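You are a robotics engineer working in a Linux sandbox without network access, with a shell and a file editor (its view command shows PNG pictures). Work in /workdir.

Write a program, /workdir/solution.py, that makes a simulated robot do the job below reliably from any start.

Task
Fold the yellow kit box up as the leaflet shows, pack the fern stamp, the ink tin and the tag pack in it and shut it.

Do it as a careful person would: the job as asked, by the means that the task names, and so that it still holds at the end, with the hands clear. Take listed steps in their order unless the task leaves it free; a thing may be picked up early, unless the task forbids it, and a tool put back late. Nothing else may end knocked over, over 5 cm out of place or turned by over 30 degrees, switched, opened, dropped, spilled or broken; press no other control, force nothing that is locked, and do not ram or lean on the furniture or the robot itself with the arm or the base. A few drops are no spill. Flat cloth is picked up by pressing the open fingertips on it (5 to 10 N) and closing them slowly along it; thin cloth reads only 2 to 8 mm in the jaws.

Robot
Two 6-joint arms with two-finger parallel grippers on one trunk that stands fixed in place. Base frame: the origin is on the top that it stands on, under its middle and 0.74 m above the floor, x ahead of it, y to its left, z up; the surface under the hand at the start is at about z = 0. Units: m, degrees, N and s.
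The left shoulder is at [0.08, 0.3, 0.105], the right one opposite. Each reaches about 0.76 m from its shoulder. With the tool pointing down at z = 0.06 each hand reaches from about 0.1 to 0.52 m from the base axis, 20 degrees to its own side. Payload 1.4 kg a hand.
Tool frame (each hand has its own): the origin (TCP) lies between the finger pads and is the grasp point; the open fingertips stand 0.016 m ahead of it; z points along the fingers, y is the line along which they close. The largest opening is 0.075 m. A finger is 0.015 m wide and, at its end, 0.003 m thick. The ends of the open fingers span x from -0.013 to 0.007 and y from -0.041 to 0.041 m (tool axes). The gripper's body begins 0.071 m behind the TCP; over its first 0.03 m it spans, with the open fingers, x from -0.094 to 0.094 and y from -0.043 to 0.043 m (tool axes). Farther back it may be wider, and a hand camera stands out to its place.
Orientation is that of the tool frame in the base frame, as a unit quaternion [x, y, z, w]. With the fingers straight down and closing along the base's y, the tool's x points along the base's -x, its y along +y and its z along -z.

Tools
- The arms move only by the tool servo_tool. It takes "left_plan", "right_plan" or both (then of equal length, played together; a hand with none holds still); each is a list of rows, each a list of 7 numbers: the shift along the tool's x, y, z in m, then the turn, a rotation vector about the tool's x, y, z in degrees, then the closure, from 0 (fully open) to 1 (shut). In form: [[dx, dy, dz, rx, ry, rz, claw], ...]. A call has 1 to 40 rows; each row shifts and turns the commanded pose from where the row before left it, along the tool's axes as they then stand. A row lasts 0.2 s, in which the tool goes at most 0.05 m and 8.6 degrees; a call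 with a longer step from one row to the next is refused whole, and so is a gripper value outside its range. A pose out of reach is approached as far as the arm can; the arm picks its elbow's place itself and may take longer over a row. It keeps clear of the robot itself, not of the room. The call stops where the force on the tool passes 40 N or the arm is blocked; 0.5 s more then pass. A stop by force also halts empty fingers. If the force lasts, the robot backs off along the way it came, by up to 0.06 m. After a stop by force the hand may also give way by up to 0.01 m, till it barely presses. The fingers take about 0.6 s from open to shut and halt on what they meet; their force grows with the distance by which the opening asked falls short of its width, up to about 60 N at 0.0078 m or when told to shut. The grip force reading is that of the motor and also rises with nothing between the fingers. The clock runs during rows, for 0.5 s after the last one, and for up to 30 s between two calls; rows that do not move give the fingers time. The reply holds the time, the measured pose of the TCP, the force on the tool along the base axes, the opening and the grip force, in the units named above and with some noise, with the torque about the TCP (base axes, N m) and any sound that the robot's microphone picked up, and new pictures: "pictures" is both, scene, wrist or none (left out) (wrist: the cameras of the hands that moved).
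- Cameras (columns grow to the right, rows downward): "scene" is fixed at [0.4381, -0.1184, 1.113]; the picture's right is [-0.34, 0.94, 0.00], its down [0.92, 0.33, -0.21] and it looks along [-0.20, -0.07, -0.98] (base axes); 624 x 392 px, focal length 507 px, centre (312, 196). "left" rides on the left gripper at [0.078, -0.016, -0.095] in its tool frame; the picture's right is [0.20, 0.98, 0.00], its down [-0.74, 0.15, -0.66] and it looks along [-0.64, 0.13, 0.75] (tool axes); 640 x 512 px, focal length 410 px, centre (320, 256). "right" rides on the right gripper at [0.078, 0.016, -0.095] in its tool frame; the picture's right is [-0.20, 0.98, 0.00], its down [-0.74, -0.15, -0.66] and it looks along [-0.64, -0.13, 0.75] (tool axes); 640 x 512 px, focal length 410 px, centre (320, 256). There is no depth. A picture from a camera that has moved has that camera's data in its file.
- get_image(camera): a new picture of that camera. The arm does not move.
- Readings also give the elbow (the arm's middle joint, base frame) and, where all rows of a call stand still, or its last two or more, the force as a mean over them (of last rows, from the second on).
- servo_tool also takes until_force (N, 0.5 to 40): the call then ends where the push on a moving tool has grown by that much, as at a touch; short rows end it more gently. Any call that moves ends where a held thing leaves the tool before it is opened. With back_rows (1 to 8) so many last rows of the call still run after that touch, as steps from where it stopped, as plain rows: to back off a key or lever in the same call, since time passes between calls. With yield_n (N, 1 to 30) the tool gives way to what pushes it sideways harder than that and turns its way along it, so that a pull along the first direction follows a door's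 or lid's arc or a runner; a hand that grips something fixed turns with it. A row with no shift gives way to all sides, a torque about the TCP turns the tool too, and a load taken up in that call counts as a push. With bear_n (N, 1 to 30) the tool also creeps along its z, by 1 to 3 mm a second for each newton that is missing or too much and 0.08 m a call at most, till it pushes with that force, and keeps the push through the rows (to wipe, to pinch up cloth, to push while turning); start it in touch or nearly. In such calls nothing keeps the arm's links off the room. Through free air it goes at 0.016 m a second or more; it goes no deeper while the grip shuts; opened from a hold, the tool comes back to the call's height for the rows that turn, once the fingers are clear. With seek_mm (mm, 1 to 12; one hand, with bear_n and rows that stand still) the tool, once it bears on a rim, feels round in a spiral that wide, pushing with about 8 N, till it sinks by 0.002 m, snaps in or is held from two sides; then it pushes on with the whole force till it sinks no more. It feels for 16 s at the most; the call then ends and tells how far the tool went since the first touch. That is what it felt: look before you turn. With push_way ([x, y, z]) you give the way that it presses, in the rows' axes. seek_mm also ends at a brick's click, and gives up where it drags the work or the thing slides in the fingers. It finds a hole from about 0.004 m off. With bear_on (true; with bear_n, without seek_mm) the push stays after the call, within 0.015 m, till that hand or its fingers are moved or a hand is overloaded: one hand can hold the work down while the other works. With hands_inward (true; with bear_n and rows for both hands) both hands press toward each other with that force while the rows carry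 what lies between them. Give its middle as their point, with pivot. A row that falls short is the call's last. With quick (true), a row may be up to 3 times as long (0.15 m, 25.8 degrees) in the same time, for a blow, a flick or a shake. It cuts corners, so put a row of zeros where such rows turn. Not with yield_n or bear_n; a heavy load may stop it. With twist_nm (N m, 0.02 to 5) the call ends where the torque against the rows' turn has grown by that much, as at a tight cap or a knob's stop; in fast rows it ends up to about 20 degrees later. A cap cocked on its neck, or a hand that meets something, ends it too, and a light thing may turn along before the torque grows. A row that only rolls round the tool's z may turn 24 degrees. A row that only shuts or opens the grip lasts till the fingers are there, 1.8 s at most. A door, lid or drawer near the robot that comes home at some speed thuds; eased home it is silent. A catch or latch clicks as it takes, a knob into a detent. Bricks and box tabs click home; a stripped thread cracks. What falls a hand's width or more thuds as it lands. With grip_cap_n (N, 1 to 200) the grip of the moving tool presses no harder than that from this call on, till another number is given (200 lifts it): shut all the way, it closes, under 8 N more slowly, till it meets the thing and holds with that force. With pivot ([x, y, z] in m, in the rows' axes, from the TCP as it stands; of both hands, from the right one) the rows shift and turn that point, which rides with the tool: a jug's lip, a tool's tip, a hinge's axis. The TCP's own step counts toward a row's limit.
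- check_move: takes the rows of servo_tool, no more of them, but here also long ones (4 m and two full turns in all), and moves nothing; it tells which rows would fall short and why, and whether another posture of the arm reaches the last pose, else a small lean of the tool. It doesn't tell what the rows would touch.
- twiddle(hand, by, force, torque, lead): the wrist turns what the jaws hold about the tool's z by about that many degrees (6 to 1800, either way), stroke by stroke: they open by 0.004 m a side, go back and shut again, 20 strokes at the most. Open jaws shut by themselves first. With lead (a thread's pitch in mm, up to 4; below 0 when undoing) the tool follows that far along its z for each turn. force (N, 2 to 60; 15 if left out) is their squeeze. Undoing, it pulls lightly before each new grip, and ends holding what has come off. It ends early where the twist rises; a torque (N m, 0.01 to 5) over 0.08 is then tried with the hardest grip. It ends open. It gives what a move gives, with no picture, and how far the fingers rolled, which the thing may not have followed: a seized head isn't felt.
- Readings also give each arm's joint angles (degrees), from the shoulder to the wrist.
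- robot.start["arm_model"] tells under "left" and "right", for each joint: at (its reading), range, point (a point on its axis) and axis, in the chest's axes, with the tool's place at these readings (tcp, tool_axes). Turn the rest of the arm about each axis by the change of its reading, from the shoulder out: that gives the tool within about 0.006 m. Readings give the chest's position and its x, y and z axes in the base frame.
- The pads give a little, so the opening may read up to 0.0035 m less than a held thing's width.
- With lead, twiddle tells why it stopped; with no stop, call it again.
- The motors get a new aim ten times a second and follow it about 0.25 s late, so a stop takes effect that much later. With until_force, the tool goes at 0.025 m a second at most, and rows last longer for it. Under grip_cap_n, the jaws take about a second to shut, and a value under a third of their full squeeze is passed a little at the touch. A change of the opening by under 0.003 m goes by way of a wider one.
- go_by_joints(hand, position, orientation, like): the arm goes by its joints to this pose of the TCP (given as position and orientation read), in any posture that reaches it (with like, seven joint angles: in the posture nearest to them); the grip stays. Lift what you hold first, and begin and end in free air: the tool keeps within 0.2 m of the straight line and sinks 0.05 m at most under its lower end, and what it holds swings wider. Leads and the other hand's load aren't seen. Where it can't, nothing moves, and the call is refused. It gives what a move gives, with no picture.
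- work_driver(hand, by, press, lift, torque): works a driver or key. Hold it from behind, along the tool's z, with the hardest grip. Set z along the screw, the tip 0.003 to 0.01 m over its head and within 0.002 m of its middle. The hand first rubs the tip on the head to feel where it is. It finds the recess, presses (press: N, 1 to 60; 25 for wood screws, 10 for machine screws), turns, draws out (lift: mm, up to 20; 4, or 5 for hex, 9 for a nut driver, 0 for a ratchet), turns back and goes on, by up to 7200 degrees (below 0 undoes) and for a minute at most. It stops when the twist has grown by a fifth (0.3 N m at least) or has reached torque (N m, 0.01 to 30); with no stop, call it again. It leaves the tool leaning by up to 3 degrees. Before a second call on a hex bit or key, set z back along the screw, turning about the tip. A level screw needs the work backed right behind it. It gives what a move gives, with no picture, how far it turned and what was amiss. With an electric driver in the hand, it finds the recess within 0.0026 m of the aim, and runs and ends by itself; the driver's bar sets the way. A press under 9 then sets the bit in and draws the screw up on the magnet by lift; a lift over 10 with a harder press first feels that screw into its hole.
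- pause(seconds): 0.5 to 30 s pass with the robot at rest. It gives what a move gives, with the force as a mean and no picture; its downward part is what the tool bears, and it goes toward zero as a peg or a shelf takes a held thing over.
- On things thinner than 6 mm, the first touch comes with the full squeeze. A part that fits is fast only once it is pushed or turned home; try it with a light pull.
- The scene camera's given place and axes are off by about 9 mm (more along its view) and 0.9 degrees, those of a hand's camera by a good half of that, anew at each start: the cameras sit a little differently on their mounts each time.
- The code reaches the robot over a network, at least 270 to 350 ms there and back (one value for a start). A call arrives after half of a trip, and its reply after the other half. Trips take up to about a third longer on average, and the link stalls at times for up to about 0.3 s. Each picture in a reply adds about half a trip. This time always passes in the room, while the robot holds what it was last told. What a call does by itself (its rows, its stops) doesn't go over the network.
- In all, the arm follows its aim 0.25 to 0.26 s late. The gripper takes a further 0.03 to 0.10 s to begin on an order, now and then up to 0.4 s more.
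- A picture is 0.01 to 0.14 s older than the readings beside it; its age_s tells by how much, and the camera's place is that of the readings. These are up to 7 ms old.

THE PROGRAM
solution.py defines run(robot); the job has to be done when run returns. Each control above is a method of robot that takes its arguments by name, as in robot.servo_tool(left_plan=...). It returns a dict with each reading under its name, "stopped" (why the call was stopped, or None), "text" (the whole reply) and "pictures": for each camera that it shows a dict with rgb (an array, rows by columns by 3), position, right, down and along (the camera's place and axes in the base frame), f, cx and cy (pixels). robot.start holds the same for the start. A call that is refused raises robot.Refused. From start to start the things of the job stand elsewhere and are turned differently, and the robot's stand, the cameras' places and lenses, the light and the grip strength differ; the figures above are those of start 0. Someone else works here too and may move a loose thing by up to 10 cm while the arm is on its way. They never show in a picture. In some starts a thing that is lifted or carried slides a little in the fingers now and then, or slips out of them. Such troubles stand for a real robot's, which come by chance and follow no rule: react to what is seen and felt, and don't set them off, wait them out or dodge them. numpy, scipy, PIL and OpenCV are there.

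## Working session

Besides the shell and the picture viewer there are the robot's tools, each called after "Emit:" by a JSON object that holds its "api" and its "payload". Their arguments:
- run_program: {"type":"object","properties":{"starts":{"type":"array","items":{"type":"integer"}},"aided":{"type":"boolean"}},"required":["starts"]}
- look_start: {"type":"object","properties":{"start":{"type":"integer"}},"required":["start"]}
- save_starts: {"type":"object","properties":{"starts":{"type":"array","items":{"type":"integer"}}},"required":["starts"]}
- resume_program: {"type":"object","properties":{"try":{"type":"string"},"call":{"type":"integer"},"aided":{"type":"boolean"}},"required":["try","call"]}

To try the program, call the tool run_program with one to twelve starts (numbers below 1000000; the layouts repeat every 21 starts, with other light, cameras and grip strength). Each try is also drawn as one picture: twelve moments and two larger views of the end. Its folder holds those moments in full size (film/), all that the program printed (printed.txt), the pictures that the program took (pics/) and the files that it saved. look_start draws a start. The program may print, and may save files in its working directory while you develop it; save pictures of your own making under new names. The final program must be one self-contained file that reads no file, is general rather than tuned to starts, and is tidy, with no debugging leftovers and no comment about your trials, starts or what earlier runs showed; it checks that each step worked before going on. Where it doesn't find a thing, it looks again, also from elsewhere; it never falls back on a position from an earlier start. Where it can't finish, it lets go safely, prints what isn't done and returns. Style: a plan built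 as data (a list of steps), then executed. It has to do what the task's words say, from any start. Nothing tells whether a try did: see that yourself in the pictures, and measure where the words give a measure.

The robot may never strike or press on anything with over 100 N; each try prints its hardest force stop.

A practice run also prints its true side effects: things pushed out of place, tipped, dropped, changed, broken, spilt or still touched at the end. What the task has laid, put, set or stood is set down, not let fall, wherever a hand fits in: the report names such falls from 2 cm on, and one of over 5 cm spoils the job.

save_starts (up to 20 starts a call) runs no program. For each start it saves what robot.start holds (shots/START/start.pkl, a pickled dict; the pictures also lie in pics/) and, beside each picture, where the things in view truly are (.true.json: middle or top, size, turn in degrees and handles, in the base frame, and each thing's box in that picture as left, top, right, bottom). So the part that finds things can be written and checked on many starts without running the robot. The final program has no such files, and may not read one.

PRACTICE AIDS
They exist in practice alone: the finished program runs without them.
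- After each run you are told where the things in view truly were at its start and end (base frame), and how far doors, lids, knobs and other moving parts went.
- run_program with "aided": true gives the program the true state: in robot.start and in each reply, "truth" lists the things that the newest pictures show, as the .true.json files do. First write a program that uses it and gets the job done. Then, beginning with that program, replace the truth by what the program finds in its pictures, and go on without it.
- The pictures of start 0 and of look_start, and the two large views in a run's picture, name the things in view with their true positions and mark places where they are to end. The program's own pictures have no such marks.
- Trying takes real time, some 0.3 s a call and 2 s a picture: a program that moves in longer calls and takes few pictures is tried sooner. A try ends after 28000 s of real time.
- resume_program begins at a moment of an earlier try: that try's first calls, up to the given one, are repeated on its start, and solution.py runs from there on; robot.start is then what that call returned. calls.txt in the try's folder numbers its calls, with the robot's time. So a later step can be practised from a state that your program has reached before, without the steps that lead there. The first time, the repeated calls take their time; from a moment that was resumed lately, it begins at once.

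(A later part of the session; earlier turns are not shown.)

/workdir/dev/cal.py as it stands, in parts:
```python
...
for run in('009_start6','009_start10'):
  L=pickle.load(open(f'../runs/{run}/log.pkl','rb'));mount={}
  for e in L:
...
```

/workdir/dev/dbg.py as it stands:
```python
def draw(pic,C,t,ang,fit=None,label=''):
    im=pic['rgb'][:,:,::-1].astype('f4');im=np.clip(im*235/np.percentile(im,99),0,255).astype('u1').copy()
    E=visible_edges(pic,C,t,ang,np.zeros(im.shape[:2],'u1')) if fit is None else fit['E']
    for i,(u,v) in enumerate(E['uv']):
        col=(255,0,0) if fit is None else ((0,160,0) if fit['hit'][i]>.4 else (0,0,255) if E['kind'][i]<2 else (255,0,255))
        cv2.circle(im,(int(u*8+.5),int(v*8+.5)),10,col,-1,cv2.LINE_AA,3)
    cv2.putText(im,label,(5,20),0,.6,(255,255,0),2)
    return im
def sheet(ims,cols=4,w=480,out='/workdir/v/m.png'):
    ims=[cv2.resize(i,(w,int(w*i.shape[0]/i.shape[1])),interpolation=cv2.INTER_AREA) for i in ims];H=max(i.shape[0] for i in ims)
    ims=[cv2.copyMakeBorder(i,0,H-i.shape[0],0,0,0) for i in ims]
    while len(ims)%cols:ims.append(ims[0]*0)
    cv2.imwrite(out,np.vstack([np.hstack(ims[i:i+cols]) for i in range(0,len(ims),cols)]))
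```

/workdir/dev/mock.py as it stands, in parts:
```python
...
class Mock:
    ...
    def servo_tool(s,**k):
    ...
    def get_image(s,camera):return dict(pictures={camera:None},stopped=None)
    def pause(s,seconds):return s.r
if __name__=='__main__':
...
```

View /workdir/start0/pics/000_scene.png

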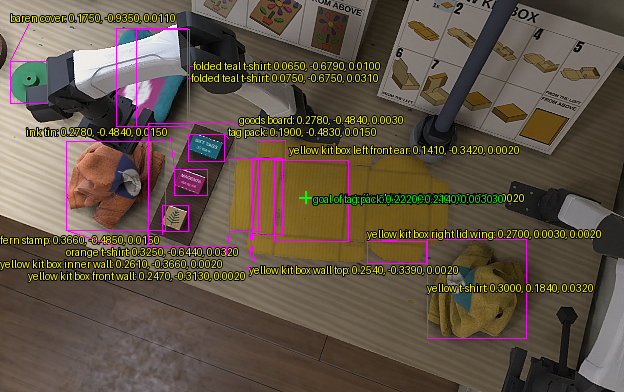

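```bash
cd /workdir/dev; cat > lib1.py <<'EOF'
import time, pickle, sys
import numpy as np, cv2
from scipy.spatial.transform import Rotation as Rot
np.set_printoptions(precision=1,suppress=True,linewidth=200)
HANDS=('left','right')
SIDE={'left':1,'right':-1}
LIM=np.array([[-148,173],[-88,118],[2,175],[-88,88],[2,178],[-118,118]],float)
def unit(v):
    v=np.array(v,float);return v/np.linalg.norm(v)
def rot(axis,deg): return Rot.from_rotvec(unit(axis)*np.radians(deg)).as_matrix()
X,Y,Z=np.eye(3)
sin=lambda d:np.sin(np.radians(d))
cos=lambda d:np.cos(np.radians(d))
def frame(z,x):
    z=unit(z);x=np.array(x,float);x=unit(x-z*(x@z))
    return np.array([x,np.cross(z,x),z]).T
def Rx(d):
    c,s=cos(d),sin(d);return np.array([[1,0,0],[0,c,-s],[0,s,c]])
def Ry(d):
    c,s=cos(d),sin(d);return np.array([[c,0,s],[0,1,0],[-s,0,c]])
def Rz(d):
    c,s=cos(d),sin(d);return np.array([[c,-s,0],[s,c,0],[0,0,1]])
def fk(h,q,full=False):
    s=SIDE[h];R=Rz(-s*q[0]);p=np.array([60,300*s,105])+R@[20,0,0];pts=[p]
    R=R@Ry(q[1]);p=p+R@[0,0,264];pts.append(p)
    R=R@Ry(q[2]-90);p=p+R@[245,0,60];pts.append(p)
    R=R@Ry(q[3]);p=p+R@[74,0,0];pts.append(p)
    R=R@Rz(s*(q[4]-90))@Rx(-s*q[5]);p=p+R@[166.3,0,-44]
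    R=R@Ry(90)
    return (p,R,pts) if full else (p,R)
def ik(h,P,R):
    s=SIDE[h];w=P-R@[44,0,166.3]-[60,300*s,105]
    az=np.degrees(np.arctan2(w[1],w[0]));A=Rz(-az)@R@Ry(-90)
    pitch=np.degrees(np.arctan2(-A[2,0],A[0,0]));yaw=np.degrees(np.arcsin(np.clip(A[1,0],-1,1)))
    B=Rz(-yaw)@Ry(-pitch)@A;roll=np.degrees(np.arctan2(B[2,1],B[1,1]))
    r=np.hypot(w[0],w[1])-20-74*cos(pitch);z=w[2]+74*sin(pitch)
    a,b=264,np.hypot(245,60);c=(r*r+z*z-a*a-b*b)/(2*a*b)
    e=np.arccos(np.clip(c,-1,1));q1=np.degrees(np.arctan2(r,z)-np.arctan2(b*np.sin(e),a+b*np.cos(e)))
    q2=np.degrees(e+np.arctan2(60,245))
    q=np.array([-s*az,q1,q2,pitch-q1-q2+90,90+s*yaw,-s*roll])
    m=min((q-LIM[:,0]).min(),(LIM[:,1]-q).min(),(0.97-c)*100)
    return q,m
def jac(h,q,pt):
    p0,R0=fk(h,q);J=np.zeros((6,6))
    for i in range(6):
        d=np.array(q,float);d[i]+=.01;p,R=fk(h,d)
        J[:3,i]=(p+R@pt-p0-R0@pt)/np.radians(.01);J[3:,i]=rvec(R@R0.T)/.01
    return J
def pose(r,h): return np.array(r[h+'_position'])*1000,Rot.from_quat(r[h+'_orientation']).as_matrix()
def rvec(R): return np.degrees(Rot.from_matrix(R).as_rotvec())
def slerp(A,B,t): return A@Rot.from_rotvec(Rot.from_matrix(A.T@B).as_rotvec()*t).as_matrix()
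def tip(p,R,w=0,f=0,pt=(0,0,16)):
    return (np.array(p,float)-R@(np.array(pt)+[0,f*w/2,0]),R,w)
class Rig:
    def __init__(s,robot):
        s.robot=robot;s.r=robot.start;s.n=0
        if 'left_position' not in s.r: s.r=robot.pause(seconds=0.5);s.n=1
        s.cmd={h:(*pose(s.r,h),min(75,s.r[h+'_width']*1000)) for h in HANDS}
        s.log=[];s.ang={}
    def line(s,h,pts,v=30,w=8,start=None):
        p,R,c=start or s.cmd[h];out=[]
        for P,A,C in pts:
            n=int(max(1,np.ceil(np.linalg.norm(P-p)/v-1e-6),np.ceil(np.linalg.norm(rvec(R.T@A))/w)))
            out+=[(p+(P-p)*i/n,slerp(R,A,i/n),c+(C-c)*i/n) for i in range(1,n+1)]
            p,R,c=P,A,C
        return out
    def joint(s,h,P,A,c,start=None):
        q0,_=ik(h,*(start or s.cmd[h])[:2]);q1,m=ik(h,np.array(P,float),A)
        if m<0: raise RuntimeError(f'{h} out of reach {q1} {m}')
        for n in range(1,200):
            ps=[fk(h,q0+(q1-q0)*i/n) for i in range(n+1)]
            if all(np.linalg.norm(a[0]-b[0])<40 and np.linalg.norm(rvec(a[1].T@b[1]))<8.3 for a,b in zip(ps,ps[1:])):break
        return [(p,R,c) for p,R in ps[1:]]
    def go(s,tag='',left=None,right=None,**k):
        return s.play(tag,**{h:s.joint(h,*p) for h,p in(('left',left),('right',right)) if p},**k)
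    def mv(s,tag='',left=None,right=None,v=20,w=8,**k):
        P={h:([p] if isinstance(p,tuple) else p) for h,p in(('left',left),('right',right)) if p};out={h:[] for h in P};cur={h:s.cmd[h] for h in P}
        for i in range(max(map(len,P.values()))):
            T={h:p[min(i,len(p)-1)] for h,p in P.items()};n=max(len(s.line(h,[T[h]],v,w,cur[h])) for h in P)
            for h in P:
                (p,R,c),(q,A,C)=cur[h],T[h];out[h]+=[(p+(q-p)*j/n,slerp(R,A,j/n),c+(C-c)*j/n) for j in range(1,n+1)];cur[h]=T[h]
        return s.play(tag,**out,**k)
    def play(s,tag='',left=None,right=None,**k):
        paths={h:p for h,p in(('left',left),('right',right)) if p}
        n=max(map(len,paths.values()))
        for h,p in paths.items():
            ms=[ik(h,a,b) for a,b,_ in p];w=min(ms,key=lambda t:t[1])
            if w[1]<0: raise RuntimeError(f'{tag} {h} out of reach {w}')
            p+=[p[-1]]*(n-len(p))
        pics=k.pop('pictures',None)
        for i in range(0,n,40):
            plans={}
            for h,p in paths.items():
                a,R,_=s.cmd[h];rows=[]
                for P,A,c in p[i:i+40]:
                    rows.append([*map(float,R.T@(P-a)/1000),*map(float,rvec(R.T@A)),float(np.clip(1-c/75,0,1))]);a,R=P,A
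                s.cmd[h]=(a,R,c);plans[h+'_plan']=rows
            if pics and i+40>=n:k['pictures']=pics
            r=s.r=s.robot.servo_tool(**plans,**k);s.n+=1
            s.note(tag,paths)
            if r['stopped']:
                for h in paths:s.cmd[h]=(*pose(r,h),s.cmd[h][2])
                break
        return r
    def note(s,tag,hs):
        r=s.r
        known={'stopped','text','t','truth','pictures','chest position','chest axes'}
        ex={k:v for k,v in r.items() if k not in known and not k.startswith(('left_','right_')) and 'joints allow' not in k}
        o=f"#{s.n} {tag} t={r['t']:.0f}"
        f=lambda v:','.join(f'{a:.0f}' for a in np.round(v)+0)
        for h in hs:
            p,R=pose(r,h)
            o+=f" | {h[0]} {f(p+R@[0,0,16])} e{f(p-s.cmd[h][0])} r{f(rvec(R@s.cmd[h][1].T))} F{','.join(map(str,r[h+'_contact_force']))} w{r[h+'_width']*1000:.0f}"
        print(o,r['stopped'] or '',ex or '',s.truth() if 'truth' in r else '')
        s.log.append(dict(tag=tag,n=s.n,cmd=dict(s.cmd),r=r))
    def truth(s):
        o='::'
        for t in sorted(s.r['truth'],key=lambda t:t['name']):
            if t['name']=='yellow kit box':k,v='box',f"{t['centre'][0]*1000:.0f},{t['centre'][1]*1000:.0f},{t['centre'][2]*1000:.0f},y{t['yaw']:.0f},t{t['tilt']:.0f}";s.box=(np.array([*t['centre'][:2],0])*1000,Rz(t['yaw']))
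            elif 'now' in t and 'yellow' in t['name']:k,v=''.join(w[0] for w in t['name'].split()[3:]).upper(),round(t['now'])
            else:continue
            if s.ang.get(k,0)!=v:o+=f' {k}={v}'
            s.ang[k]=v
        return o
    def look(s,c):
        r=s.robot.get_image(camera=c);s.n+=1;s.r={**s.r,**r};s.log.append(dict(tag='look',n=s.n,cmd=dict(s.cmd),r=s.r))
        if 'truth' in r:print(f'#{s.n} look',s.truth())
        return r['pictures'][c]
    def save(s): pickle.dump(s.log,open('log.pkl','wb'))
def run(robot):
    g=Rig(robot)
    so=sys.stdout;sys.stdout=open('out.txt','w')
    try:
        if 'truth' in g.r:print(g.truth())
        main(g)
    finally:
        g.save();sys.stdout.close();sys.stdout=so
def touch(g,T,z0=14,depth=10):
    "T={h:z->pose}; returns commanded z of contact"
    g.mv('near',**{h:f(z0) for h,f in T.items()})
    r=g.mv('touch',**{h:f(-depth) for h,f in T.items()},v=5)
    return {h:-depth+(pose(r,h)[0]+pose(r,h)[1]@[0,0,16]-g.cmd[h][0]-g.cmd[h][1]@[0,0,16])[2]+.3 for h in T}
EOF
python3 - <<'EOF'
import json
t=json.load(open('/workdir/shots/6/pics/000_scene.true.json'))
for k,v in t.items():
    if k!='things':print(k,v)
for x in t['things']:
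    if x['name'] in('yellow kit box','yellow kit box lid','yellow t-shirt','goods board','yellow kit box inside') or 'goal' in x['name']:print(x)
print([x['name'] for x in t['things']])
EOF
cat > e4.py <<'EOF'
def main(g):
    o,B=g.box;yaw=np.degrees(np.arctan2(B[1,0],B[0,0]))
    g.go('up',right=([250,-450,160],frame([.1,0,-1],-X),75),left=([330,300,200],frame([.3,0,-1],-X),75))
    c=np.array([0,50,0]);p0=o+B@c;p1=np.array([350,-70,0]);turn=-90-yaw
    R0=Rz(35-turn/2)@frame(-Z,-X)
    g.go('over',right=tip(p0+40*Z,R0,75))
    z=touch(g,dict(right=lambda z:tip(p0+z*Z,R0,75)))['right'];print(z)
    z-=12
    pm=np.array([360,p0[1],0])
    g.mv('press',right=tip(p0+z*Z,R0,75))
    g.mv('drag',right=tip(pm+z*Z,R0,75),v=10)
    g.mv('turn',right=tip(pm+z*Z,Rz(turn/2)@R0,75),v=10,w=4,pictures='scene')
    g.mv('turn',right=tip(p1+z*Z,Rz(turn)@R0,75),v=10,w=4)
    g.mv('up',right=tip(p1+80*Z,Rz(turn)@R0,75),pictures='scene')
EOF
cat lib1.py e4.py > ../solution.py; python3 mock.py 6; cat /tmp/out.txt
```

```text
time_s 0.0
{'name': 'yellow kit box', 'centre': [0.281, -0.19, 0.002], 'size': [0.173, 0.153, 0.003], 'yaw': 10.0, 'tilt': 0, 'foot_top_z': [0.0, 0.003], 'box': [278, 192, 353, 271]}
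{'name': 'yellow kit box inside', 'top': [0.28, -0.188, 0.003], 'size': [0.146, 0.116], 'yaw': 10.0}
{'name': 'yellow t-shirt', 'centre': [0.3, 0.184, 0.032], 'corners': [[0.367, 0.26, 0.005], [0.2, 0.259, 0.003], [0.189, 0.15, 0.004], [0.386, 0.107, 0.005]], 'top_z': 0.112, 'own_corners': [[0.332, 0.162, 0.001], [0.332, 0.182, 0.003], [0.284, 0.274, 0.001], [0.364, 0.122, 0.006]], 'lies_open': 0.21, 'neck': [0.189, 0.15, 0.004], 'box': [435, 193, 513, 282]}
{'name': 'goods board', 'centre': [0.249, -0.465, 0.003], 'size': [0.1, 0.27, 0.006], 'yaw': 87.0, 'tilt': 0, 'foot_top_z': [0.0, 0.006], 'box': [174, 167, 229, 275]}
['yellow kit box', 'fern stamp', 'yellow kit box inside', 'ink tin', 'tag pack', 'folded teal t-shirt', 'orange t-shirt', 'folded teal t-shirt', 'yellow t-shirt', 'goods board', 'baren knob', 'yellow kit box lid flap', 'yellow kit box right lid wing', 'baren cover', 'yellow kit box inner wall', 'yellow kit box left front ear']
mock ok 9 20.4
:: box=281,-190,2,y10,t0
#1 up t=2 | l 335,300,185 e0,0,0 r0,0,0 F0.6,-0.1,-0.7 w75 | r 252,-450,144 e0,0,0 r0,0,0 F-0.4,-0.4,-0.4 w75   ::
#2 over t=5 | r 272,-141,40 e0,0,0 r0,0,0 F-0.4,-0.4,-0.4 w75   ::
#3 near t=6 | r 272,-141,14 e0,0,0 r0,0,0 F-0.4,-0.4,-0.4 w75   ::
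#4 touch t=8 | r 272,-141,-10 e0,0,0 r0,0,0 F-0.4,-0.4,-0.4 w75   ::
-9.700000000000044
#5 press t=9 | r 272,-141,-22 e0,0,0 r0,0,0 F-0.4,-0.4,-0.4 w75   ::
#6 drag t=12 | r 360,-141,-22 e0,0,0 r0,0,0 F-0.4,-0.4,-0.4 w75   ::
#7 turn t=15 | r 360,-141,-22 e0,0,0 r0,0,0 F-0.4,-0.4,-0.4 w75   ::
#8 turn t=18 | r 350,-70,-22 e0,0,0 r0,0,0 F-0.4,-0.4,-0.4 w75   ::
#9 up t=20 | r 350,-70,80 e0,0,0 r0,0,0 F-0.4,-0.4,-0.4 w75   ::
```

Emit:
{"api": "run_program", "payload": {"starts": [6], "aided": true}}

```text
start 6: the program ran to its end; ended at 21 s after 9 calls; force stops 0; side effects: none; picture: runs/010_start6/film.png
truly, at the start (base frame, m): yellow kit box middle [0.281, -0.19, 0.002], turned 10.0 degrees; fern stamp middle [0.337, -0.471, 0.015], turned 87.0 degrees; yellow kit box inside top [0.28, -0.188, 0.003], turned 10.0 degrees; ink tin middle [0.249, -0.465, 0.015], turned 87.0 degrees; tag pack middle [0.161, -0.46, 0.015], turned 87.0 degrees; folded teal t-shirt middle [0.075, -0.675, 0.031], turned 91.0 degrees; orange t-shirt middle [0.325, -0.644, 0.032], its own corners (two of the hem, then the upper outer ends) [[0.293, -0.622, 0.001], [0.293, -0.642, 0.003], [0.341, -0.734, 0.001], [0.261, -0.582, 0.006]], the middle of its top edge [0.436, -0.61, 0.004], 21% lying open; folded teal t-shirt middle [0.065, -0.679, 0.01], turned 89.0 degrees; yellow t-shirt middle [0.3, 0.184, 0.032], its own corners (two of the hem, then the upper outer ends) [[0.332, 0.162, 0.001], [0.332, 0.182, 0.003], [0.284, 0.274, 0.001], [0.364, 0.122, 0.006]], the middle of its top edge [0.189, 0.15, 0.004], 21% lying open; goods board middle [0.249, -0.465, 0.003], turned 87.0 degrees; baren knob middle [0.205, -0.83, 0.017], turned -90.0 degrees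; yellow kit box lid flap middle [0.23, 0.093, 0.003], turned to 0.0 degrees (shut 90.0, open 0.0); yellow kit box right lid wing middle [0.344, 0.024, 0.002], turned to -0.0 degrees (shut 90.0, open 0.0); baren cover middle [0.175, -0.935, 0.011], turned 90.0 degrees; yellow kit box inner wall middle [0.308, -0.342, 0.002], turned to 0.0 degrees (shut 90.0, open 0.0); yellow kit box left front ear middle [0.19, -0.31, 0.002], turned to -0.0 degrees (shut 90.0, open 0.0)
truly, at the end (base frame, m): yellow kit box middle [0.37, -0.158, 0.002], turned 15.0 degrees; fern stamp middle [0.337, -0.471, 0.015], turned 87.0 degrees; yellow kit box inside top [0.369, -0.156, 0.003], turned 15.0 degrees; ink tin middle [0.249, -0.465, 0.015], turned 87.0 degrees; tag pack middle [0.161, -0.46, 0.015], turned 87.0 degrees; yellow kit box back wall middle [0.343, -0.061, 0.002], turned to 0.0 degrees (shut 90.0, open 0.0); yellow kit box right back ear middle [0.45, -0.032, 0.002], turned to 0.1 degrees (shut 90.0, open 0.0); yellow kit box lid middle [0.318, 0.031, 0.002], turned to 0.6 degrees (shut 90.0, open 0.0); yellow kit box right side middle [0.476, -0.129, 0.002], turned to 0.1 degrees (shut 90.0, open 0.0); yellow kit box left side middle [0.263, -0.187, 0.002], turned to 0.3 degrees (shut 90.0, open 0.0); yellow kit box right lid wing middle [0.414, 0.061, 0.002], turned to -0.0 degrees (shut 90.0, open 0.0); yellow kit box left lid wing middle [0.22, 0.008, 0.002], turned to -0.0 degrees (shut 90.0, open 0.0); yellow t-shirt middle [0.311, 0.196, 0.031], its own corners (two of the hem, then the upper outer ends) [[0.345, 0.18, 0.001], [0.338, 0.198, 0.003], [0.281, 0.278, 0.001], [0.395, 0.153, 0.005]], the middle of its top edge [0.215, 0.119, 0.002], 21% lying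 open; yellow kit box front wall middle [0.396, -0.255, 0.002], turned to -0.0 degrees (shut 90.0, open 0.0); yellow kit box lid flap middle [0.294, 0.119, 0.003], turned to 0.0 degrees (shut 90.0, open 0.0); yellow kit box wall top middle [0.403, -0.282, 0.002], turned to 0.0 degrees (shut 90.0, open 0.0)
truly, parts that move: yellow kit box lid flap turns from 90 (shut) to 0 (open) degrees: 0 at the start, 0 to 0 on the way, 0 at the end; yellow kit box right lid wing turns from 90 (shut) to 0 (open) degrees: -0 at the start, -0 to -0 on the way, -0 at the end; yellow kit box inner wall turns from 90 (shut) to 0 (open) degrees: 0 at the start, 0 to 0 on the way, 0 at the end; yellow kit box left front ear turns from 90 (shut) to 0 (open) degrees: -0 at the start, -0 to -0 on the way, -0 at the end; yellow kit box wall top turns from 90 (shut) to 0 (open) degrees: 0 at the start, 0 to 0 on the way, 0 at the end; yellow kit box front wall turns from 90 (shut) to 0 (open) degrees: -0 at the start, -0 to 0.1 on the way, -0 at the end; yellow kit box right front ear turns from 90 (shut) to 0 (open) degrees: -0 at the start, -0 to -0 on the way, 0 at the end; yellow kit box left side turns from 90 (shut) to 0 (open) degrees: 0 at the start, 0 to 0.3 on the way, 0.3 at the end
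```

```bash
cd /workdir; cat $(ls -d runs/* | tail -1)/out.txt
```

```text
:: box=281,-190,2,y10,t0
#1 up t=2 | l 334,301,184 e0,1,0 r0,0,0 F0.6,0.3,-0.1 w75 | r 253,-453,142 e1,-2,-2 r-1,0,0 F-0.1,-1.0,0.4 w75   ::
#2 over t=5 | r 272,-140,44 e0,1,4 r0,0,0 F-0.3,0.4,0.5 w75   ::
#3 near t=6 | r 273,-139,18 e1,2,4 r0,0,0 F-0.4,0.6,0.7 w75   ::
#4 touch t=8 | r 273,-138,3 e1,2,13 r0,0,0 F1.6,2.7,11.3 w75   ::
3.1006406791198655
#5 press t=9 | r 274,-138,3 e1,2,12 r0,0,0 F0.5,-0.2,12.0 w75   ::
#6 drag t=12 | r 345,-145,3 e-14,-4,12 r-1,2,-1 F-3.9,0.2,5.7 w75   :: box=345,-197,2,y14,t0
#7 turn t=15 | r 354,-141,3 e-6,0,11 r0,1,2 F-1.7,0.3,7.7 w75   :: box=352,-200,2,y14,t0 L=1
#8 turn t=19 | r 341,-83,5 e-9,-13,14 r-1,2,1 F-1.1,-2.6,6.7 w75   :: box=369,-158,2,y15,t0
#9 up t=21 | r 350,-71,71 e0,-1,-9 r-1,1,0 F-0.7,-0.5,-1.0 w75   :: box=370,-158,2,y15,t0
```

```bash
cd /workdir/dev; cat > c1.py <<'EOF'
DOWN=frame(-Z,-X)
def yawof(B): return np.degrees(np.arctan2(B[1,0],B[0,0]))
def shove(g,to,turn,c=(0,30,0)):
    o,B=g.box;p0=o+B@c
    def T(u,z): return {h:tip(p0+(np.array([*to,0])-p0)*u+Rz(turn*(u-.5))@[0,90*s,z],frame([.15,-.25*s,-1],-X)) for h,s in SIDE.items()}
    g.go('over',**T(0,30))
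    g.mv('shove',**{h:[T(0,-8)[h]]+[T(u,-8)[h] for u in np.linspace(0,1,7)]+[T(1,30)[h]] for h in HANDS},v=10)
def canon(g,x=300,y=-60):
    o,B=g.box;t=-90-yawof(B)
    g.go('up',right=([250,-450,160],frame([.1,0,-1],-X),0),left=([330,300,200],frame([.3,0,-1],-X),0))
    shove(g,(340,o[1]+30),t/2)
    shove(g,(x+30,y),-90-yawof(g.box[1]))
    shove(g,(x+30,y),-90-yawof(g.box[1]))
def W(g):
    o,B=g.box;A=B@Rz(90)
    def T(h,p,z,x,w=0,f=0,pt=(0,0,16)):
        m=np.array([1,SIDE[h],1]);R=frame(np.array(z)*m,np.array(x)*m)
        return tip(o+A@(np.array(p)*m),A@R,w,f*SIDE[h],np.array(pt)*m)
    return T
EOF
cat > e5.py <<'EOF'
def main(g):
    canon(g)
    T=W(g)
    P=lambda h,y,z:T(h,[0,y,z],[0,-sin(15),-cos(15)],-X,75,1)
    g.go('over',**{h:P(h,145,30) for h in HANDS},pictures='both')
    z0=touch(g,{h:(lambda z,h=h:P(h,145,z)) for h in HANDS});print(z0)
    g.mv('in',**{h:[P(h,145,z0[h]-2),P(h,115,z0[h]-2)] for h in HANDS},v=5)
    arc=lambda h,a,r:P(h,86.8+r*cos(a),z0[h]+r*sin(a))
    g.mv('lift',**{h:[arc(h,a,28) for a in(10,20,30)] for h in HANDS},v=5,pictures='wrist')
    g.mv('lift',**{h:[arc(h,a,28) for a in(40,50,60)] for h in HANDS},v=5,pictures='wrist')
    g.mv('lift',**{h:[arc(h,a,28) for a in(70,80,90)] for h in HANDS},v=5,pictures='both')
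    g.mv('off',**{h:P(h,145,30) for h in HANDS},v=10,pictures='both')
EOF
cat lib1.py c1.py e5.py > ../solution.py; python3 mock.py 6
```

```text
Traceback (most recent call last):
  File "/workdir/dev/mock.py", line 27, in <module>
    with contextlib.redirect_stdout(io.StringIO()): runpy.run_path('/workdir/solution.py')['run'](m)
                                                    ~~~~~~~~~~~~~~~~~~~~~~~~~~~~~~~~~~~~~~~~~~~~~^^^
  File "/workdir/solution.py", line 135, in run
    main(g)
    ~~~~^^^
  File "/workdir/solution.py", line 166, in main
    g.go('over',**{h:P(h,145,30) for h in HANDS},pictures='both')
    ~~~~^^^^^^^^^^^^^^^^^^^^^^^^^^^^^^^^^^^^^^^^^^^^^^^^^^^^^^^^^
  File "/workdir/solution.py", line 75, in go
    return s.play(tag,**{h:s.joint(h,*p) for h,p in(('left',left),('right',right)) if p},**k)
                           ~~~~~~~^^^^^^
  File "/workdir/solution.py", line 69, in joint
    if m<0: raise RuntimeError(f'{h} out of reach {q1} {m}')
            ^^^^^^^^^^^^^^^^^^^^^^^^^^^^^^^^^^^^^^^^^^^^^^^^
RuntimeError: left out of reach [  82.8   51.7   47.3   81.8  105.  -177.1] -59.09150297209459
```

```bash
cd /workdir/dev; python3 - <<'EOF'
s=open('c1.py').read()
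s=s.replace("v=10)\ndef canon","v=10)\n    if type(g.robot).__name__=='Mock':g.robot.setbox(np.array([*to,0])-Rz(turn)@B@c,yawof(B)+turn);g.truth()\ndef canon")
open('c1.py','w').write(s)
s=open('mock.py').read()
s=s.replace("    def pause","    def setbox(s,o,yaw):\n        for t in s.r['truth']:\n            if t['name']=='yellow kit box':t['centre']=list(o/1000);t['yaw']=yaw\n    def pause")
open('mock.py','w').write(s)
EOF
cat lib1.py c1.py e5.py > ../solution.py; python3 mock.py 6
cat > /workdir/o <<'EOF'
#!/bin/bash
cd /workdir; d=$(ls -d runs/* | tail -1); echo $d; tail -n +${1:-1} $d/out.txt | cut -c1-230; grep -v '^$' $d/printed.txt | tail -5 | cut -c1-300
EOF
chmod +x /workdir/o
```

```text
mock ok 15 36.4
```

Emit:
{"api": "run_program", "payload": {"starts": [6], "aided": true}}

```text
start 6: the program ran to its end; ended at 45 s after 15 calls; force stops 0; side effects: tee yellow was pushed out of place; picture: runs/011_start6/film.png
truly, at the start (base frame, m): yellow kit box middle [0.281, -0.19, 0.002], turned 10.0 degrees; fern stamp middle [0.337, -0.471, 0.015], turned 87.0 degrees; yellow kit box inside top [0.28, -0.188, 0.003], turned 10.0 degrees; ink tin middle [0.249, -0.465, 0.015], turned 87.0 degrees; tag pack middle [0.161, -0.46, 0.015], turned 87.0 degrees; folded teal t-shirt middle [0.075, -0.675, 0.031], turned 91.0 degrees; orange t-shirt middle [0.325, -0.644, 0.032], its own corners (two of the hem, then the upper outer ends) [[0.293, -0.622, 0.001], [0.293, -0.642, 0.003], [0.341, -0.734, 0.001], [0.261, -0.582, 0.006]], the middle of its top edge [0.436, -0.61, 0.004], 21% lying open; folded teal t-shirt middle [0.065, -0.679, 0.01], turned 89.0 degrees; yellow t-shirt middle [0.3, 0.184, 0.032], its own corners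 (two of the hem, then the upper outer ends) [[0.332, 0.162, 0.001], [0.332, 0.182, 0.003], [0.284, 0.274, 0.001], [0.364, 0.122, 0.006]], the middle of its top edge [0.189, 0.15, 0.004], 21% lying open; goods board middle [0.249, -0.465, 0.003], turned 87.0 degrees; baren knob middle [0.205, -0.83, 0.017], turned -90.0 degrees; yellow kit box lid flap middle [0.23, 0.093, 0.003], turned to 0.0 degrees (shut 90.0, open 0.0); yellow kit box right lid wing middle [0.344, 0.024, 0.002], turned to -0.0 degrees (shut 90.0, open 0.0); baren cover middle [0.175, -0.935, 0.011], turned 90.0 degrees; yellow kit box inner wall middle [0.308, -0.342, 0.002], turned to 0.0 degrees (shut 90.0, open 0.0); yellow kit box left front ear middle [0.19, -0.31, 0.002], turned to -0.0 degrees (shut 90.0, open 0.0)
truly, at the end (base frame, m): yellow kit box middle [0.272, -0.078, 0.002], turned -46.0 degrees; fern stamp middle [0.337, -0.471, 0.015], turned 87.0 degrees; yellow kit box inside top [0.273, -0.077, 0.003], turned -46.0 degrees; ink tin middle [0.249, -0.465, 0.015], turned 87.0 degrees; tag pack middle [0.161, -0.46, 0.015], turned 87.0 degrees; yellow kit box left side middle [0.196, 0.002, 0.002], turned to 0.0 degrees (shut 90.0, open 0.0); yellow kit box right side middle [0.348, -0.158, 0.002], turned to 0.2 degrees (shut 90.0, open 0.0); yellow kit box left back ear middle [0.269, 0.071, 0.002], turned to 0.3 degrees (shut 90.0, open 0.0); yellow kit box right back ear middle [0.421, -0.089, 0.002], turned to 0.2 degrees (shut 90.0, open 0.0); yellow kit box left front ear middle [0.122, -0.068, 0.002], turned to 0.0 degrees (shut 90.0, open 0.0); yellow kit box right front ear middle [0.274, -0.228, 0.002], turned to 0.0 degrees (shut 90.0, open 0.0); yellow kit box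 back wall middle [0.345, -0.008, 0.002], turned to 0.0 degrees (shut 90.0, open 0.0); yellow kit box front wall middle [0.199, -0.147, 0.002], turned to 0.0 degrees (shut 90.0, open 0.0); yellow kit box wall top middle [0.179, -0.166, 0.002], turned to 0.0 degrees (shut 90.0, open 0.0); yellow kit box inner wall middle [0.16, -0.185, 0.002], turned to 0.0 degrees (shut 90.0, open 0.0); yellow kit box left lid wing middle [0.347, 0.132, 0.002], turned to 0.0 degrees (shut 90.0, open 0.0)
truly, parts that move: yellow kit box lid flap turns from 90 (shut) to 0 (open) degrees: 0 at the start, 0 to 1.1 on the way, 1.1 at the end; yellow kit box right lid wing turns from 90 (shut) to 0 (open) degrees: -0 at the start, -0 to 0.3 on the way, 0.3 at the end; yellow kit box inner wall turns from 90 (shut) to 0 (open) degrees: 0 at the start, 0 to 0 on the way, 0 at the end; yellow kit box left front ear turns from 90 (shut) to 0 (open) degrees: -0 at the start, -0 to -0 on the way, 0 at the end; yellow kit box wall top turns from 90 (shut) to 0 (open) degrees: 0 at the start, 0 to 0 on the way, 0 at the end; yellow kit box front wall turns from 90 (shut) to 0 (open) degrees: -0 at the start, -0 to 0.1 on the way, 0 at the end; yellow kit box right front ear turns from 90 (shut) to 0 (open) degrees: -0 at the start, -0 to -0 on the way, 0 at the end; yellow kit box left side turns from 90 (shut) to 0 (open) degrees: 0 at the start, 0 to 0.3 on the way, 0 at the end
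```

```bash
/workdir/o
```

```text
runs/011_start6
:: box=281,-190,2,y10,t0
#1 up t=2 | l 334,301,184 e0,1,0 r0,0,0 F0.5,0.3,-0.1 w0 | r 253,-452,143 e1,-2,-1 r0,0,0 F-0.3,-0.8,0.2 w0   ::
#2 over t=5 | l 237,-80,35 e0,-1,5 r0,0,0 F0.1,0.2,0.6 w0 | r 315,-244,31 e1,-2,1 r0,-1,0 F-1.1,-0.5,-0.1 w0   ::
#3 shove t=12 | l 375,-80,32 e-3,-2,2 r0,0,0 F-0.9,0.5,-0.5 w0 | r 299,-242,26 e-3,0,-4 r0,1,0 F-0.8,-0.6,-0.3 w0   :: box=294,-187,2,y3,t0 L=1
#4 over t=13 | l 228,-95,24 e1,-1,-6 r1,0,0 F1.2,-1.2,0.2 w0 | r 357,-218,30 e-1,1,0 r0,0,0 F-0.3,-0.1,-0.2 w0   ::
#5 shove t=21 | l 391,1,27 e-4,-1,-3 r0,1,0 F0.1,-0.2,-1.1 w0 | r 263,-126,24 e-1,-4,-6 r-1,0,0 F0.3,0.2,-1.4 w0   :: box=284,-108,2,y-31,t0 L=0 LF=1
#6 over t=22 | l 254,-4,28 e-1,0,-2 r0,0,0 F0.7,-0.5,-0.1 w0 | r 342,-161,29 e-2,0,-1 r0,0,0 F-1.1,-0.3,0.7 w0   ::
#7 shove t=28 | l 371,16,27 e-3,-2,-3 r0,1,0 F-0.4,-0.8,-0.8 w0 | r 284,-142,24 e-2,-3,-6 r-1,0,0 F0.8,-0.6,-1.0 w0   :: box=283,-87,2,y-44,t0
#8 over t=30 | l 207,-10,37 e2,1,-3 r0,0,0 F0.2,-1.0,0.5 w75 | r 360,-163,40 e-1,0,0 r0,0,0 F-1.6,-0.7,0.7 w75   ::
#9 near t=32 | l 206,-13,26 e1,-1,2 r-1,0,0 F0.9,0.8,0.5 w75 | r 364,-162,28 e2,0,4 r0,-1,0 F-0.2,-0.4,1.3 w75   ::
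#10 touch t=34 | l 205,-12,16 e1,-1,16 r-1,0,0 F-0.7,3.1,13.6 w75 | r 364,-163,9 e2,0,10 r0,-1,0 F1.2,0.9,5.5 w75   ::
{'left': np.float64(6.468334127617456), 'right': np.float64(-0.22058693283470882)}
#11 in t=36 | l 208,-14,12 e-17,18,-2 r3,3,-1 F-3.2,3.2,3.9 w75 | r 353,-151,8 e13,-8,1 r-2,-3,0 F2.8,-1.0,2.6 w75   ::
#12 lift t=38 | l 225,-34,29 e-4,1,-1 r0,1,-1 F-1.0,0.7,-0.7 w75 | r 336,-144,16 e-1,-5,-7 r-1,0,0 F-0.5,0.5,-1.1 w75   :: box=272,-78,2,y-46,t0
#13 lift t=40 | l 234,-43,42 e-3,-1,1 r-1,0,0 F-0.5,0.1,-0.9 w75 | r 330,-136,28 e0,-4,-5 r-1,0,0 F-0.1,0.0,-1.0 w75   ::
#14 lift t=42 | l 244,-52,45 e-2,0,0 r-1,0,0 F-1.0,-0.1,0.2 w75 | r 323,-125,33 e3,-2,-5 r-1,0,0 F1.4,0.9,0.4 w75   ::
#15 off t=44 | l 206,-11,38 e2,0,-2 r0,0,0 F1.0,-0.3,0.4 w75 | r 361,-163,42 e-1,-1,3 r0,0,0 F-1.6,-1.1,-0.4 w75   ::
```

View /workdir/runs/011_start6/film.png

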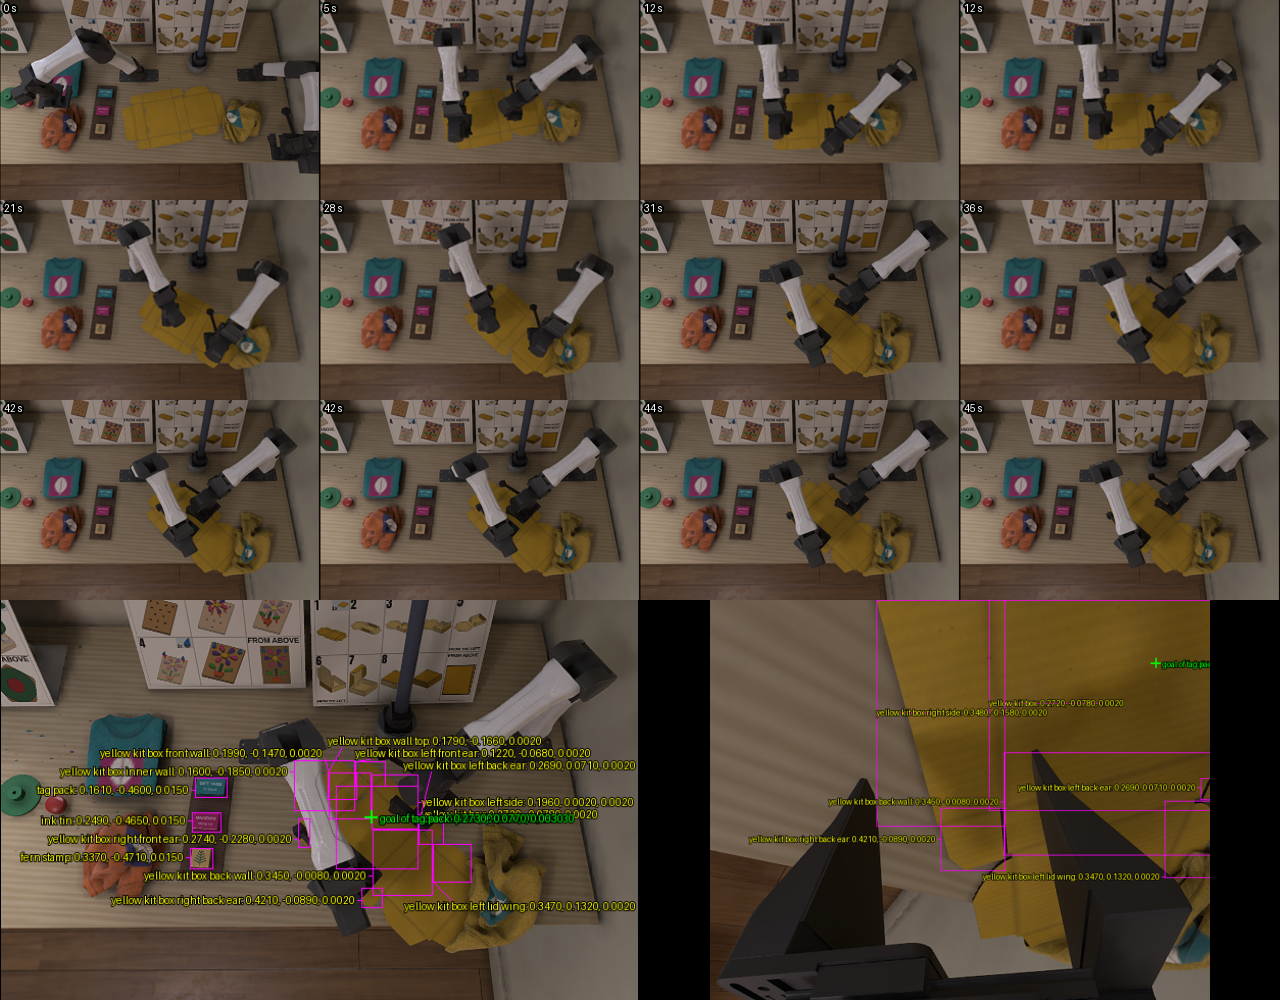

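```bash
cd /workdir/dev; cat >> c1.py <<'EOF'
STIFF=np.array([63,95,90,12,12,10])*1000.
def push(h,T,F,f=0,pt=(0,0,16)):
    q,_=ik(h,*T[:2]);J=jac(h,q,np.array(pt)+[0,f*T[2]/2,0])[:3]
    return (*fk(h,q+np.degrees(J.T@np.array(F,float)/STIFF)),T[2])
EOF
cat > e6.py <<'EOF'
def main(g):
    T=W(g);h='right'
    g.go('away',left=([300,200,200],frame([.3,0,-1],-X),75))
    for amax in(20,40):
        def P(a,w,z=0,F=12,y=70):
            c=np.array([0,86.8,0])+Rx(a)@[0,y-86.8,0];c[2]=z
            return push(h,T(h,c,[0,sin(a-2),-cos(a-2)],-X,w,-1),[0,0,-F],1 if a else 0)
        g.go('over',right=P(0,75,30,0))
        g.mv('press',right=P(0,75,3),v=8,pictures='wrist')
        g.mv('close',right=[P(0,75-d,3,y=70+d/2) for d in(4,8,12,16)],v=8,pictures='wrist')
        g.mv('rock',right=[P(a,59-a*.4,3,y=78+a*.4) for a in(4,8,12,16,20)],v=8,pictures='wrist')
        if amax>20:g.mv('rock',right=[P(a,49,3,y=86) for a in(25,30,35,40)],v=8,pictures='wrist')
        g.mv('open',right=P(amax,75,3,y=86),v=8,pictures='wrist')
        g.mv('up',right=P(amax,75,40,0,y=86),v=8)
        T=W(g)
EOF
cat lib1.py c1.py e6.py > ../solution.py; python3 mock.py 011_start6 7
```

```text
mock ok 14 53.8
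```

Emit:
{"api": "resume_program", "payload": {"try": "011_start6", "call": 7, "aided": true}}

```text
start 6: the program ran to its end; ended at 56 s after 14 calls; force stops 0; side effects: tee yellow was pushed out of place; picture: runs/012_start6/film.png
truly, at the start (base frame, m): yellow kit box middle [0.281, -0.19, 0.002], turned 10.0 degrees; fern stamp middle [0.337, -0.471, 0.015], turned 87.0 degrees; yellow kit box inside top [0.28, -0.188, 0.003], turned 10.0 degrees; ink tin middle [0.249, -0.465, 0.015], turned 87.0 degrees; tag pack middle [0.161, -0.46, 0.015], turned 87.0 degrees; folded teal t-shirt middle [0.075, -0.675, 0.031], turned 91.0 degrees; orange t-shirt middle [0.325, -0.644, 0.032], its own corners (two of the hem, then the upper outer ends) [[0.293, -0.622, 0.001], [0.293, -0.642, 0.003], [0.341, -0.734, 0.001], [0.261, -0.582, 0.006]], the middle of its top edge [0.436, -0.61, 0.004], 21% lying open; folded teal t-shirt middle [0.065, -0.679, 0.01], turned 89.0 degrees; yellow t-shirt middle [0.3, 0.184, 0.032], its own corners (two of the hem, then the upper outer ends) [[0.332, 0.162, 0.001], [0.332, 0.182, 0.003], [0.284, 0.274, 0.001], [0.364, 0.122, 0.006]], the middle of its top edge [0.189, 0.15, 0.004], 21% lying open; goods board middle [0.249, -0.465, 0.003], turned 87.0 degrees; baren knob middle [0.205, -0.83, 0.017], turned -90.0 degrees; yellow kit box lid flap middle [0.23, 0.093, 0.003], turned to 0.0 degrees (shut 90.0, open 0.0); yellow kit box right lid wing middle [0.344, 0.024, 0.002], turned to -0.0 degrees (shut 90.0, open 0.0); baren cover middle [0.175, -0.935, 0.011], turned 90.0 degrees; yellow kit box inner wall middle [0.308, -0.342, 0.002], turned to 0.0 degrees (shut 90.0, open 0.0); yellow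 kit box left front ear middle [0.19, -0.31, 0.002], turned to -0.0 degrees (shut 90.0, open 0.0)
truly, at the end (base frame, m): yellow kit box middle [0.286, -0.092, 0.002], turned -43.0 degrees; fern stamp middle [0.337, -0.471, 0.015], turned 87.0 degrees; ink tin middle [0.249, -0.465, 0.015], turned 87.0 degrees; tag pack middle [0.161, -0.46, 0.015], turned 87.0 degrees; yellow kit box right side middle [0.367, -0.167, 0.002], turned to 0.7 degrees (shut 90.0, open 0.0); yellow kit box right back ear middle [0.435, -0.093, 0.002], turned to 0.2 degrees (shut 90.0, open 0.0); yellow kit box right front ear middle [0.297, -0.242, 0.002], turned to 0.0 degrees (shut 90.0, open 0.0); yellow kit box back wall middle [0.354, -0.018, 0.002], turned to 0.0 degrees (shut 90.0, open 0.0); yellow kit box front wall middle [0.217, -0.165, 0.002], turned to 0.1 degrees (shut 90.0, open 0.0); yellow kit box wall top middle [0.199, -0.185, 0.002], turned to 0.0 degrees (shut 90.0, open 0.0); yellow kit box inner wall middle [0.18, -0.205, 0.002], turned to 0.0 degrees (shut 90.0, open 0.0); yellow t-shirt middle [0.414, 0.21, 0.021], its own corners (two of the hem, then the upper outer ends) [[0.422, 0.222, 0.001], [0.408, 0.237, 0.003], [0.301, 0.274, 0.001], [0.539, 0.104, -0.053]], the middle of its top edge [0.389, 0.166, 0.005], 27% lying open; yellow kit box right lid wing middle [0.495, -0.014, 0.002], turned to 0.3 degrees (shut 90.0, open 0.0); yellow kit box left lid wing middle [0.348, 0.123, 0.002], turned to 0.0 degrees (shut 90.0, open 0.0); yellow kit box left side middle [0.205, -0.016, 0.002], turned to 0.3 degrees (shut 90.0, open 0.0); yellow kit box lid middle [0.419, 0.052, 0.002], turned to 0.3 degrees (shut 90.0, open 0.0)
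truly, parts that move: yellow kit box lid flap turns from 90 (shut) to 0 (open) degrees: 0 at the start, 0 to 1.1 on the way, 1.1 at the end; yellow kit box right lid wing turns from 90 (shut) to 0 (open) degrees: -0 at the start, -0 to 0.3 on the way, 0.3 at the end; yellow kit box inner wall turns from 90 (shut) to 0 (open) degrees: 0 at the start, 0 to 0 on the way, 0 at the end; yellow kit box left front ear turns from 90 (shut) to 0 (open) degrees: -0 at the start, -0 to -0 on the way, 0 at the end; yellow kit box wall top turns from 90 (shut) to 0 (open) degrees: 0 at the start, 0 to 0 on the way, 0 at the end; yellow kit box front wall turns from 90 (shut) to 0 (open) degrees: -0 at the start, -0 to 0.1 on the way, 0.1 at the end; yellow kit box right front ear turns from 90 (shut) to 0 (open) degrees: -0 at the start, -0 to -0 on the way, 0 at the end; yellow kit box left side turns from 90 (shut) to 0 (open) degrees: 0 at the start, 0 to 0.3 on the way, 0.3 at the end
```

```bash
/workdir/o
```

```text
runs/012_start6
:: box=283,-87,2,y-44,t0
#1 away t=31 | l 309,199,187 e4,0,3 r0,-1,0 F0.6,-0.7,0.5 w75   ::
#2 over t=33 | r 360,-158,35 e0,3,6 r1,0,0 F-0.8,0.3,0.1 w75   ::
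#3 press t=35 | r 363,-157,1 e5,4,18 r1,-1,0 F0.2,1.4,7.5 w74   ::
#4 close t=37 | r 363,-157,1 e5,4,18 r1,-1,0 F1.5,0.7,7.3 w60   :: box=285,-89,2,y-44,t0
#5 rock t=38 | r 362,-156,10 e8,4,19 r2,-2,1 F1.1,0.8,6.8 w51   :: RS=1
#6 open t=40 | r 370,-165,13 e7,4,19 r1,-2,1 F-1.3,-0.1,7.5 w75   :: box=284,-89,2,y-43,t0
#7 up t=42 | r 371,-169,51 e1,2,-1 r1,1,0 F0.1,-0.3,-1.6 w75   :: box=284,-89,2,y-44,t0
#8 over t=44 | r 364,-162,37 e3,2,8 r1,0,0 F-1.8,-1.3,-0.7 w75   ::
#9 press t=46 | r 364,-160,1 e4,3,18 r1,-1,0 F-0.2,-0.6,6.5 w75   ::
#10 close t=48 | r 363,-159,1 e4,4,18 r1,-1,0 F-0.7,0.3,4.5 w60   :: box=286,-91,2,y-43,t0
#11 rock t=50 | r 362,-158,10 e7,4,19 r2,-2,1 F0.4,0.3,4.9 w51   ::
#12 rock t=52 | r 359,-155,17 e11,-1,26 r-1,-2,1 F-0.2,0.7,7.9 w48   ::
#13 open t=53 | r 366,-163,25 e10,-1,25 r-1,-3,1 F-1.7,1.0,9.2 w74   ::
#14 up t=56 | r 367,-167,62 e0,2,-1 r1,1,0 F-0.6,-1.2,-0.1 w75   :: box=286,-92,2,y-43,t0
```

```bash
cd /workdir/dev; cat > show.py <<'EOF'
# show.py RUN cam n1,n2.. [x0,y0,x1,y1] [cols] [w]
import sys,pickle,glob,cv2,numpy as np
exec(open('/workdir/dev/dbg.py').read())
d=sorted(glob.glob(f'/workdir/runs/{sys.argv[1].replace("last","")}*'))[-1]
L=pickle.load(open(d+'/log.pkl','rb'));a=sys.argv
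ns=None if a[3]=='all' else [int(v) for v in a[3].split(',')];ims=[]
for e in L:
    for c in a[2].split(','):
        p=(e['r'].get('pictures') or {}).get(c)
        if p and (ns is None or e['n'] in ns):
            im=p['rgb'][:,:,::-1].astype('f4');im=(np.clip(im/np.percentile(im,99.5),0,1)**.7*250).astype('u1')
            if len(a)>4 and a[4]!='-':x0,y0,x1,y1=map(int,a[4].split(','));im=cv2.resize(im[y0:y1,x0:x1],None,fx=640/(x1-x0),fy=640/(x1-x0),interpolation=cv2.INTER_CUBIC)
            im=im.copy();cv2.putText(im,f"{e['n']} {e['tag']} {c}",(5,25),0,.8,(255,255,0),2);ims.append(im)
sheet(ims,int(a[5]) if len(a)>5 else 3,int(a[6]) if len(a)>6 else 420)
EOF
python3 show.py last right 3,4,5,9,10,11 60,160,420,380
```

```text
(no output)
```

View /workdir/v/m.png

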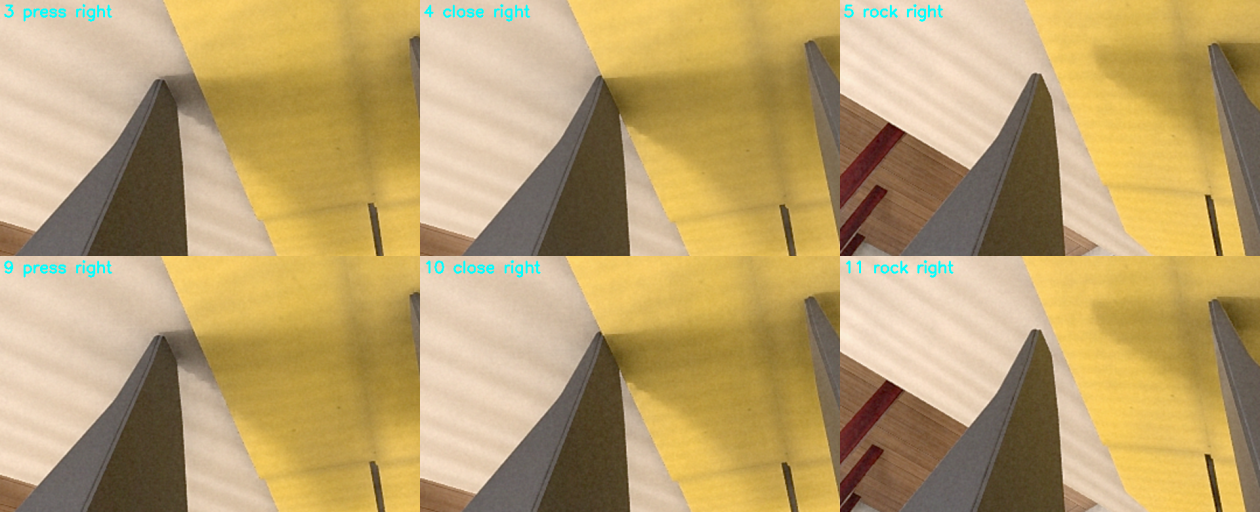

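```bash
cd /workdir/dev; sed -i "s/ w{r\[h+'_width'\]\*1000:.0f}\"/ w{r[h+'_width']*1000:.0f} g{r[h+'_grip_force']:.0f}\"/" lib1.py
cat > e6.py <<'EOF'
def main(g):
    T=W(g);h='right'
    g.go('away',left=([300,200,200],frame([.3,0,-1],-X),75))
    for F0,a0 in((15,-3),(30,-3)):
        def P(a,w,z=0,F=F0,y=60):
            c=np.array([0,y,z])
            return push(h,T(h,c,[0,sin(a+a0),-cos(a+a0)],-X,w,-1),[0,0,-F],1 if a else 0)
        g.go('over',right=P(0,75,30,0))
        g.mv('press',right=P(0,75,3),v=8,pictures='wrist')
        g.mv('close',right=[P(0,75-d,3,y=60+d/2) for d in(4,8,12)],v=8,pictures='wrist')
        g.mv('rock',right=[P(a,63-a*.6,3,y=66+a*.6) for a in(3,6,9)],v=8,pictures='wrist')
        g.mv('rock',right=[P(a,63-a*.6,3,y=66+a*.6) for a in(14,20)],v=8,pictures='wrist')
        g.mv('rock',right=[P(a,47,3,y=86) for a in(25,30,35,40)],v=8,pictures='wrist')
        g.mv('open',right=P(40,75,3,y=86),v=8,pictures='wrist')
        g.mv('up',right=P(40,75,40,0,y=86),v=8)
        T=W(g)
EOF
cat lib1.py c1.py e6.py > ../solution.py; python3 mock.py 011_start6 7
```

```text
mock ok 17 59.8
```

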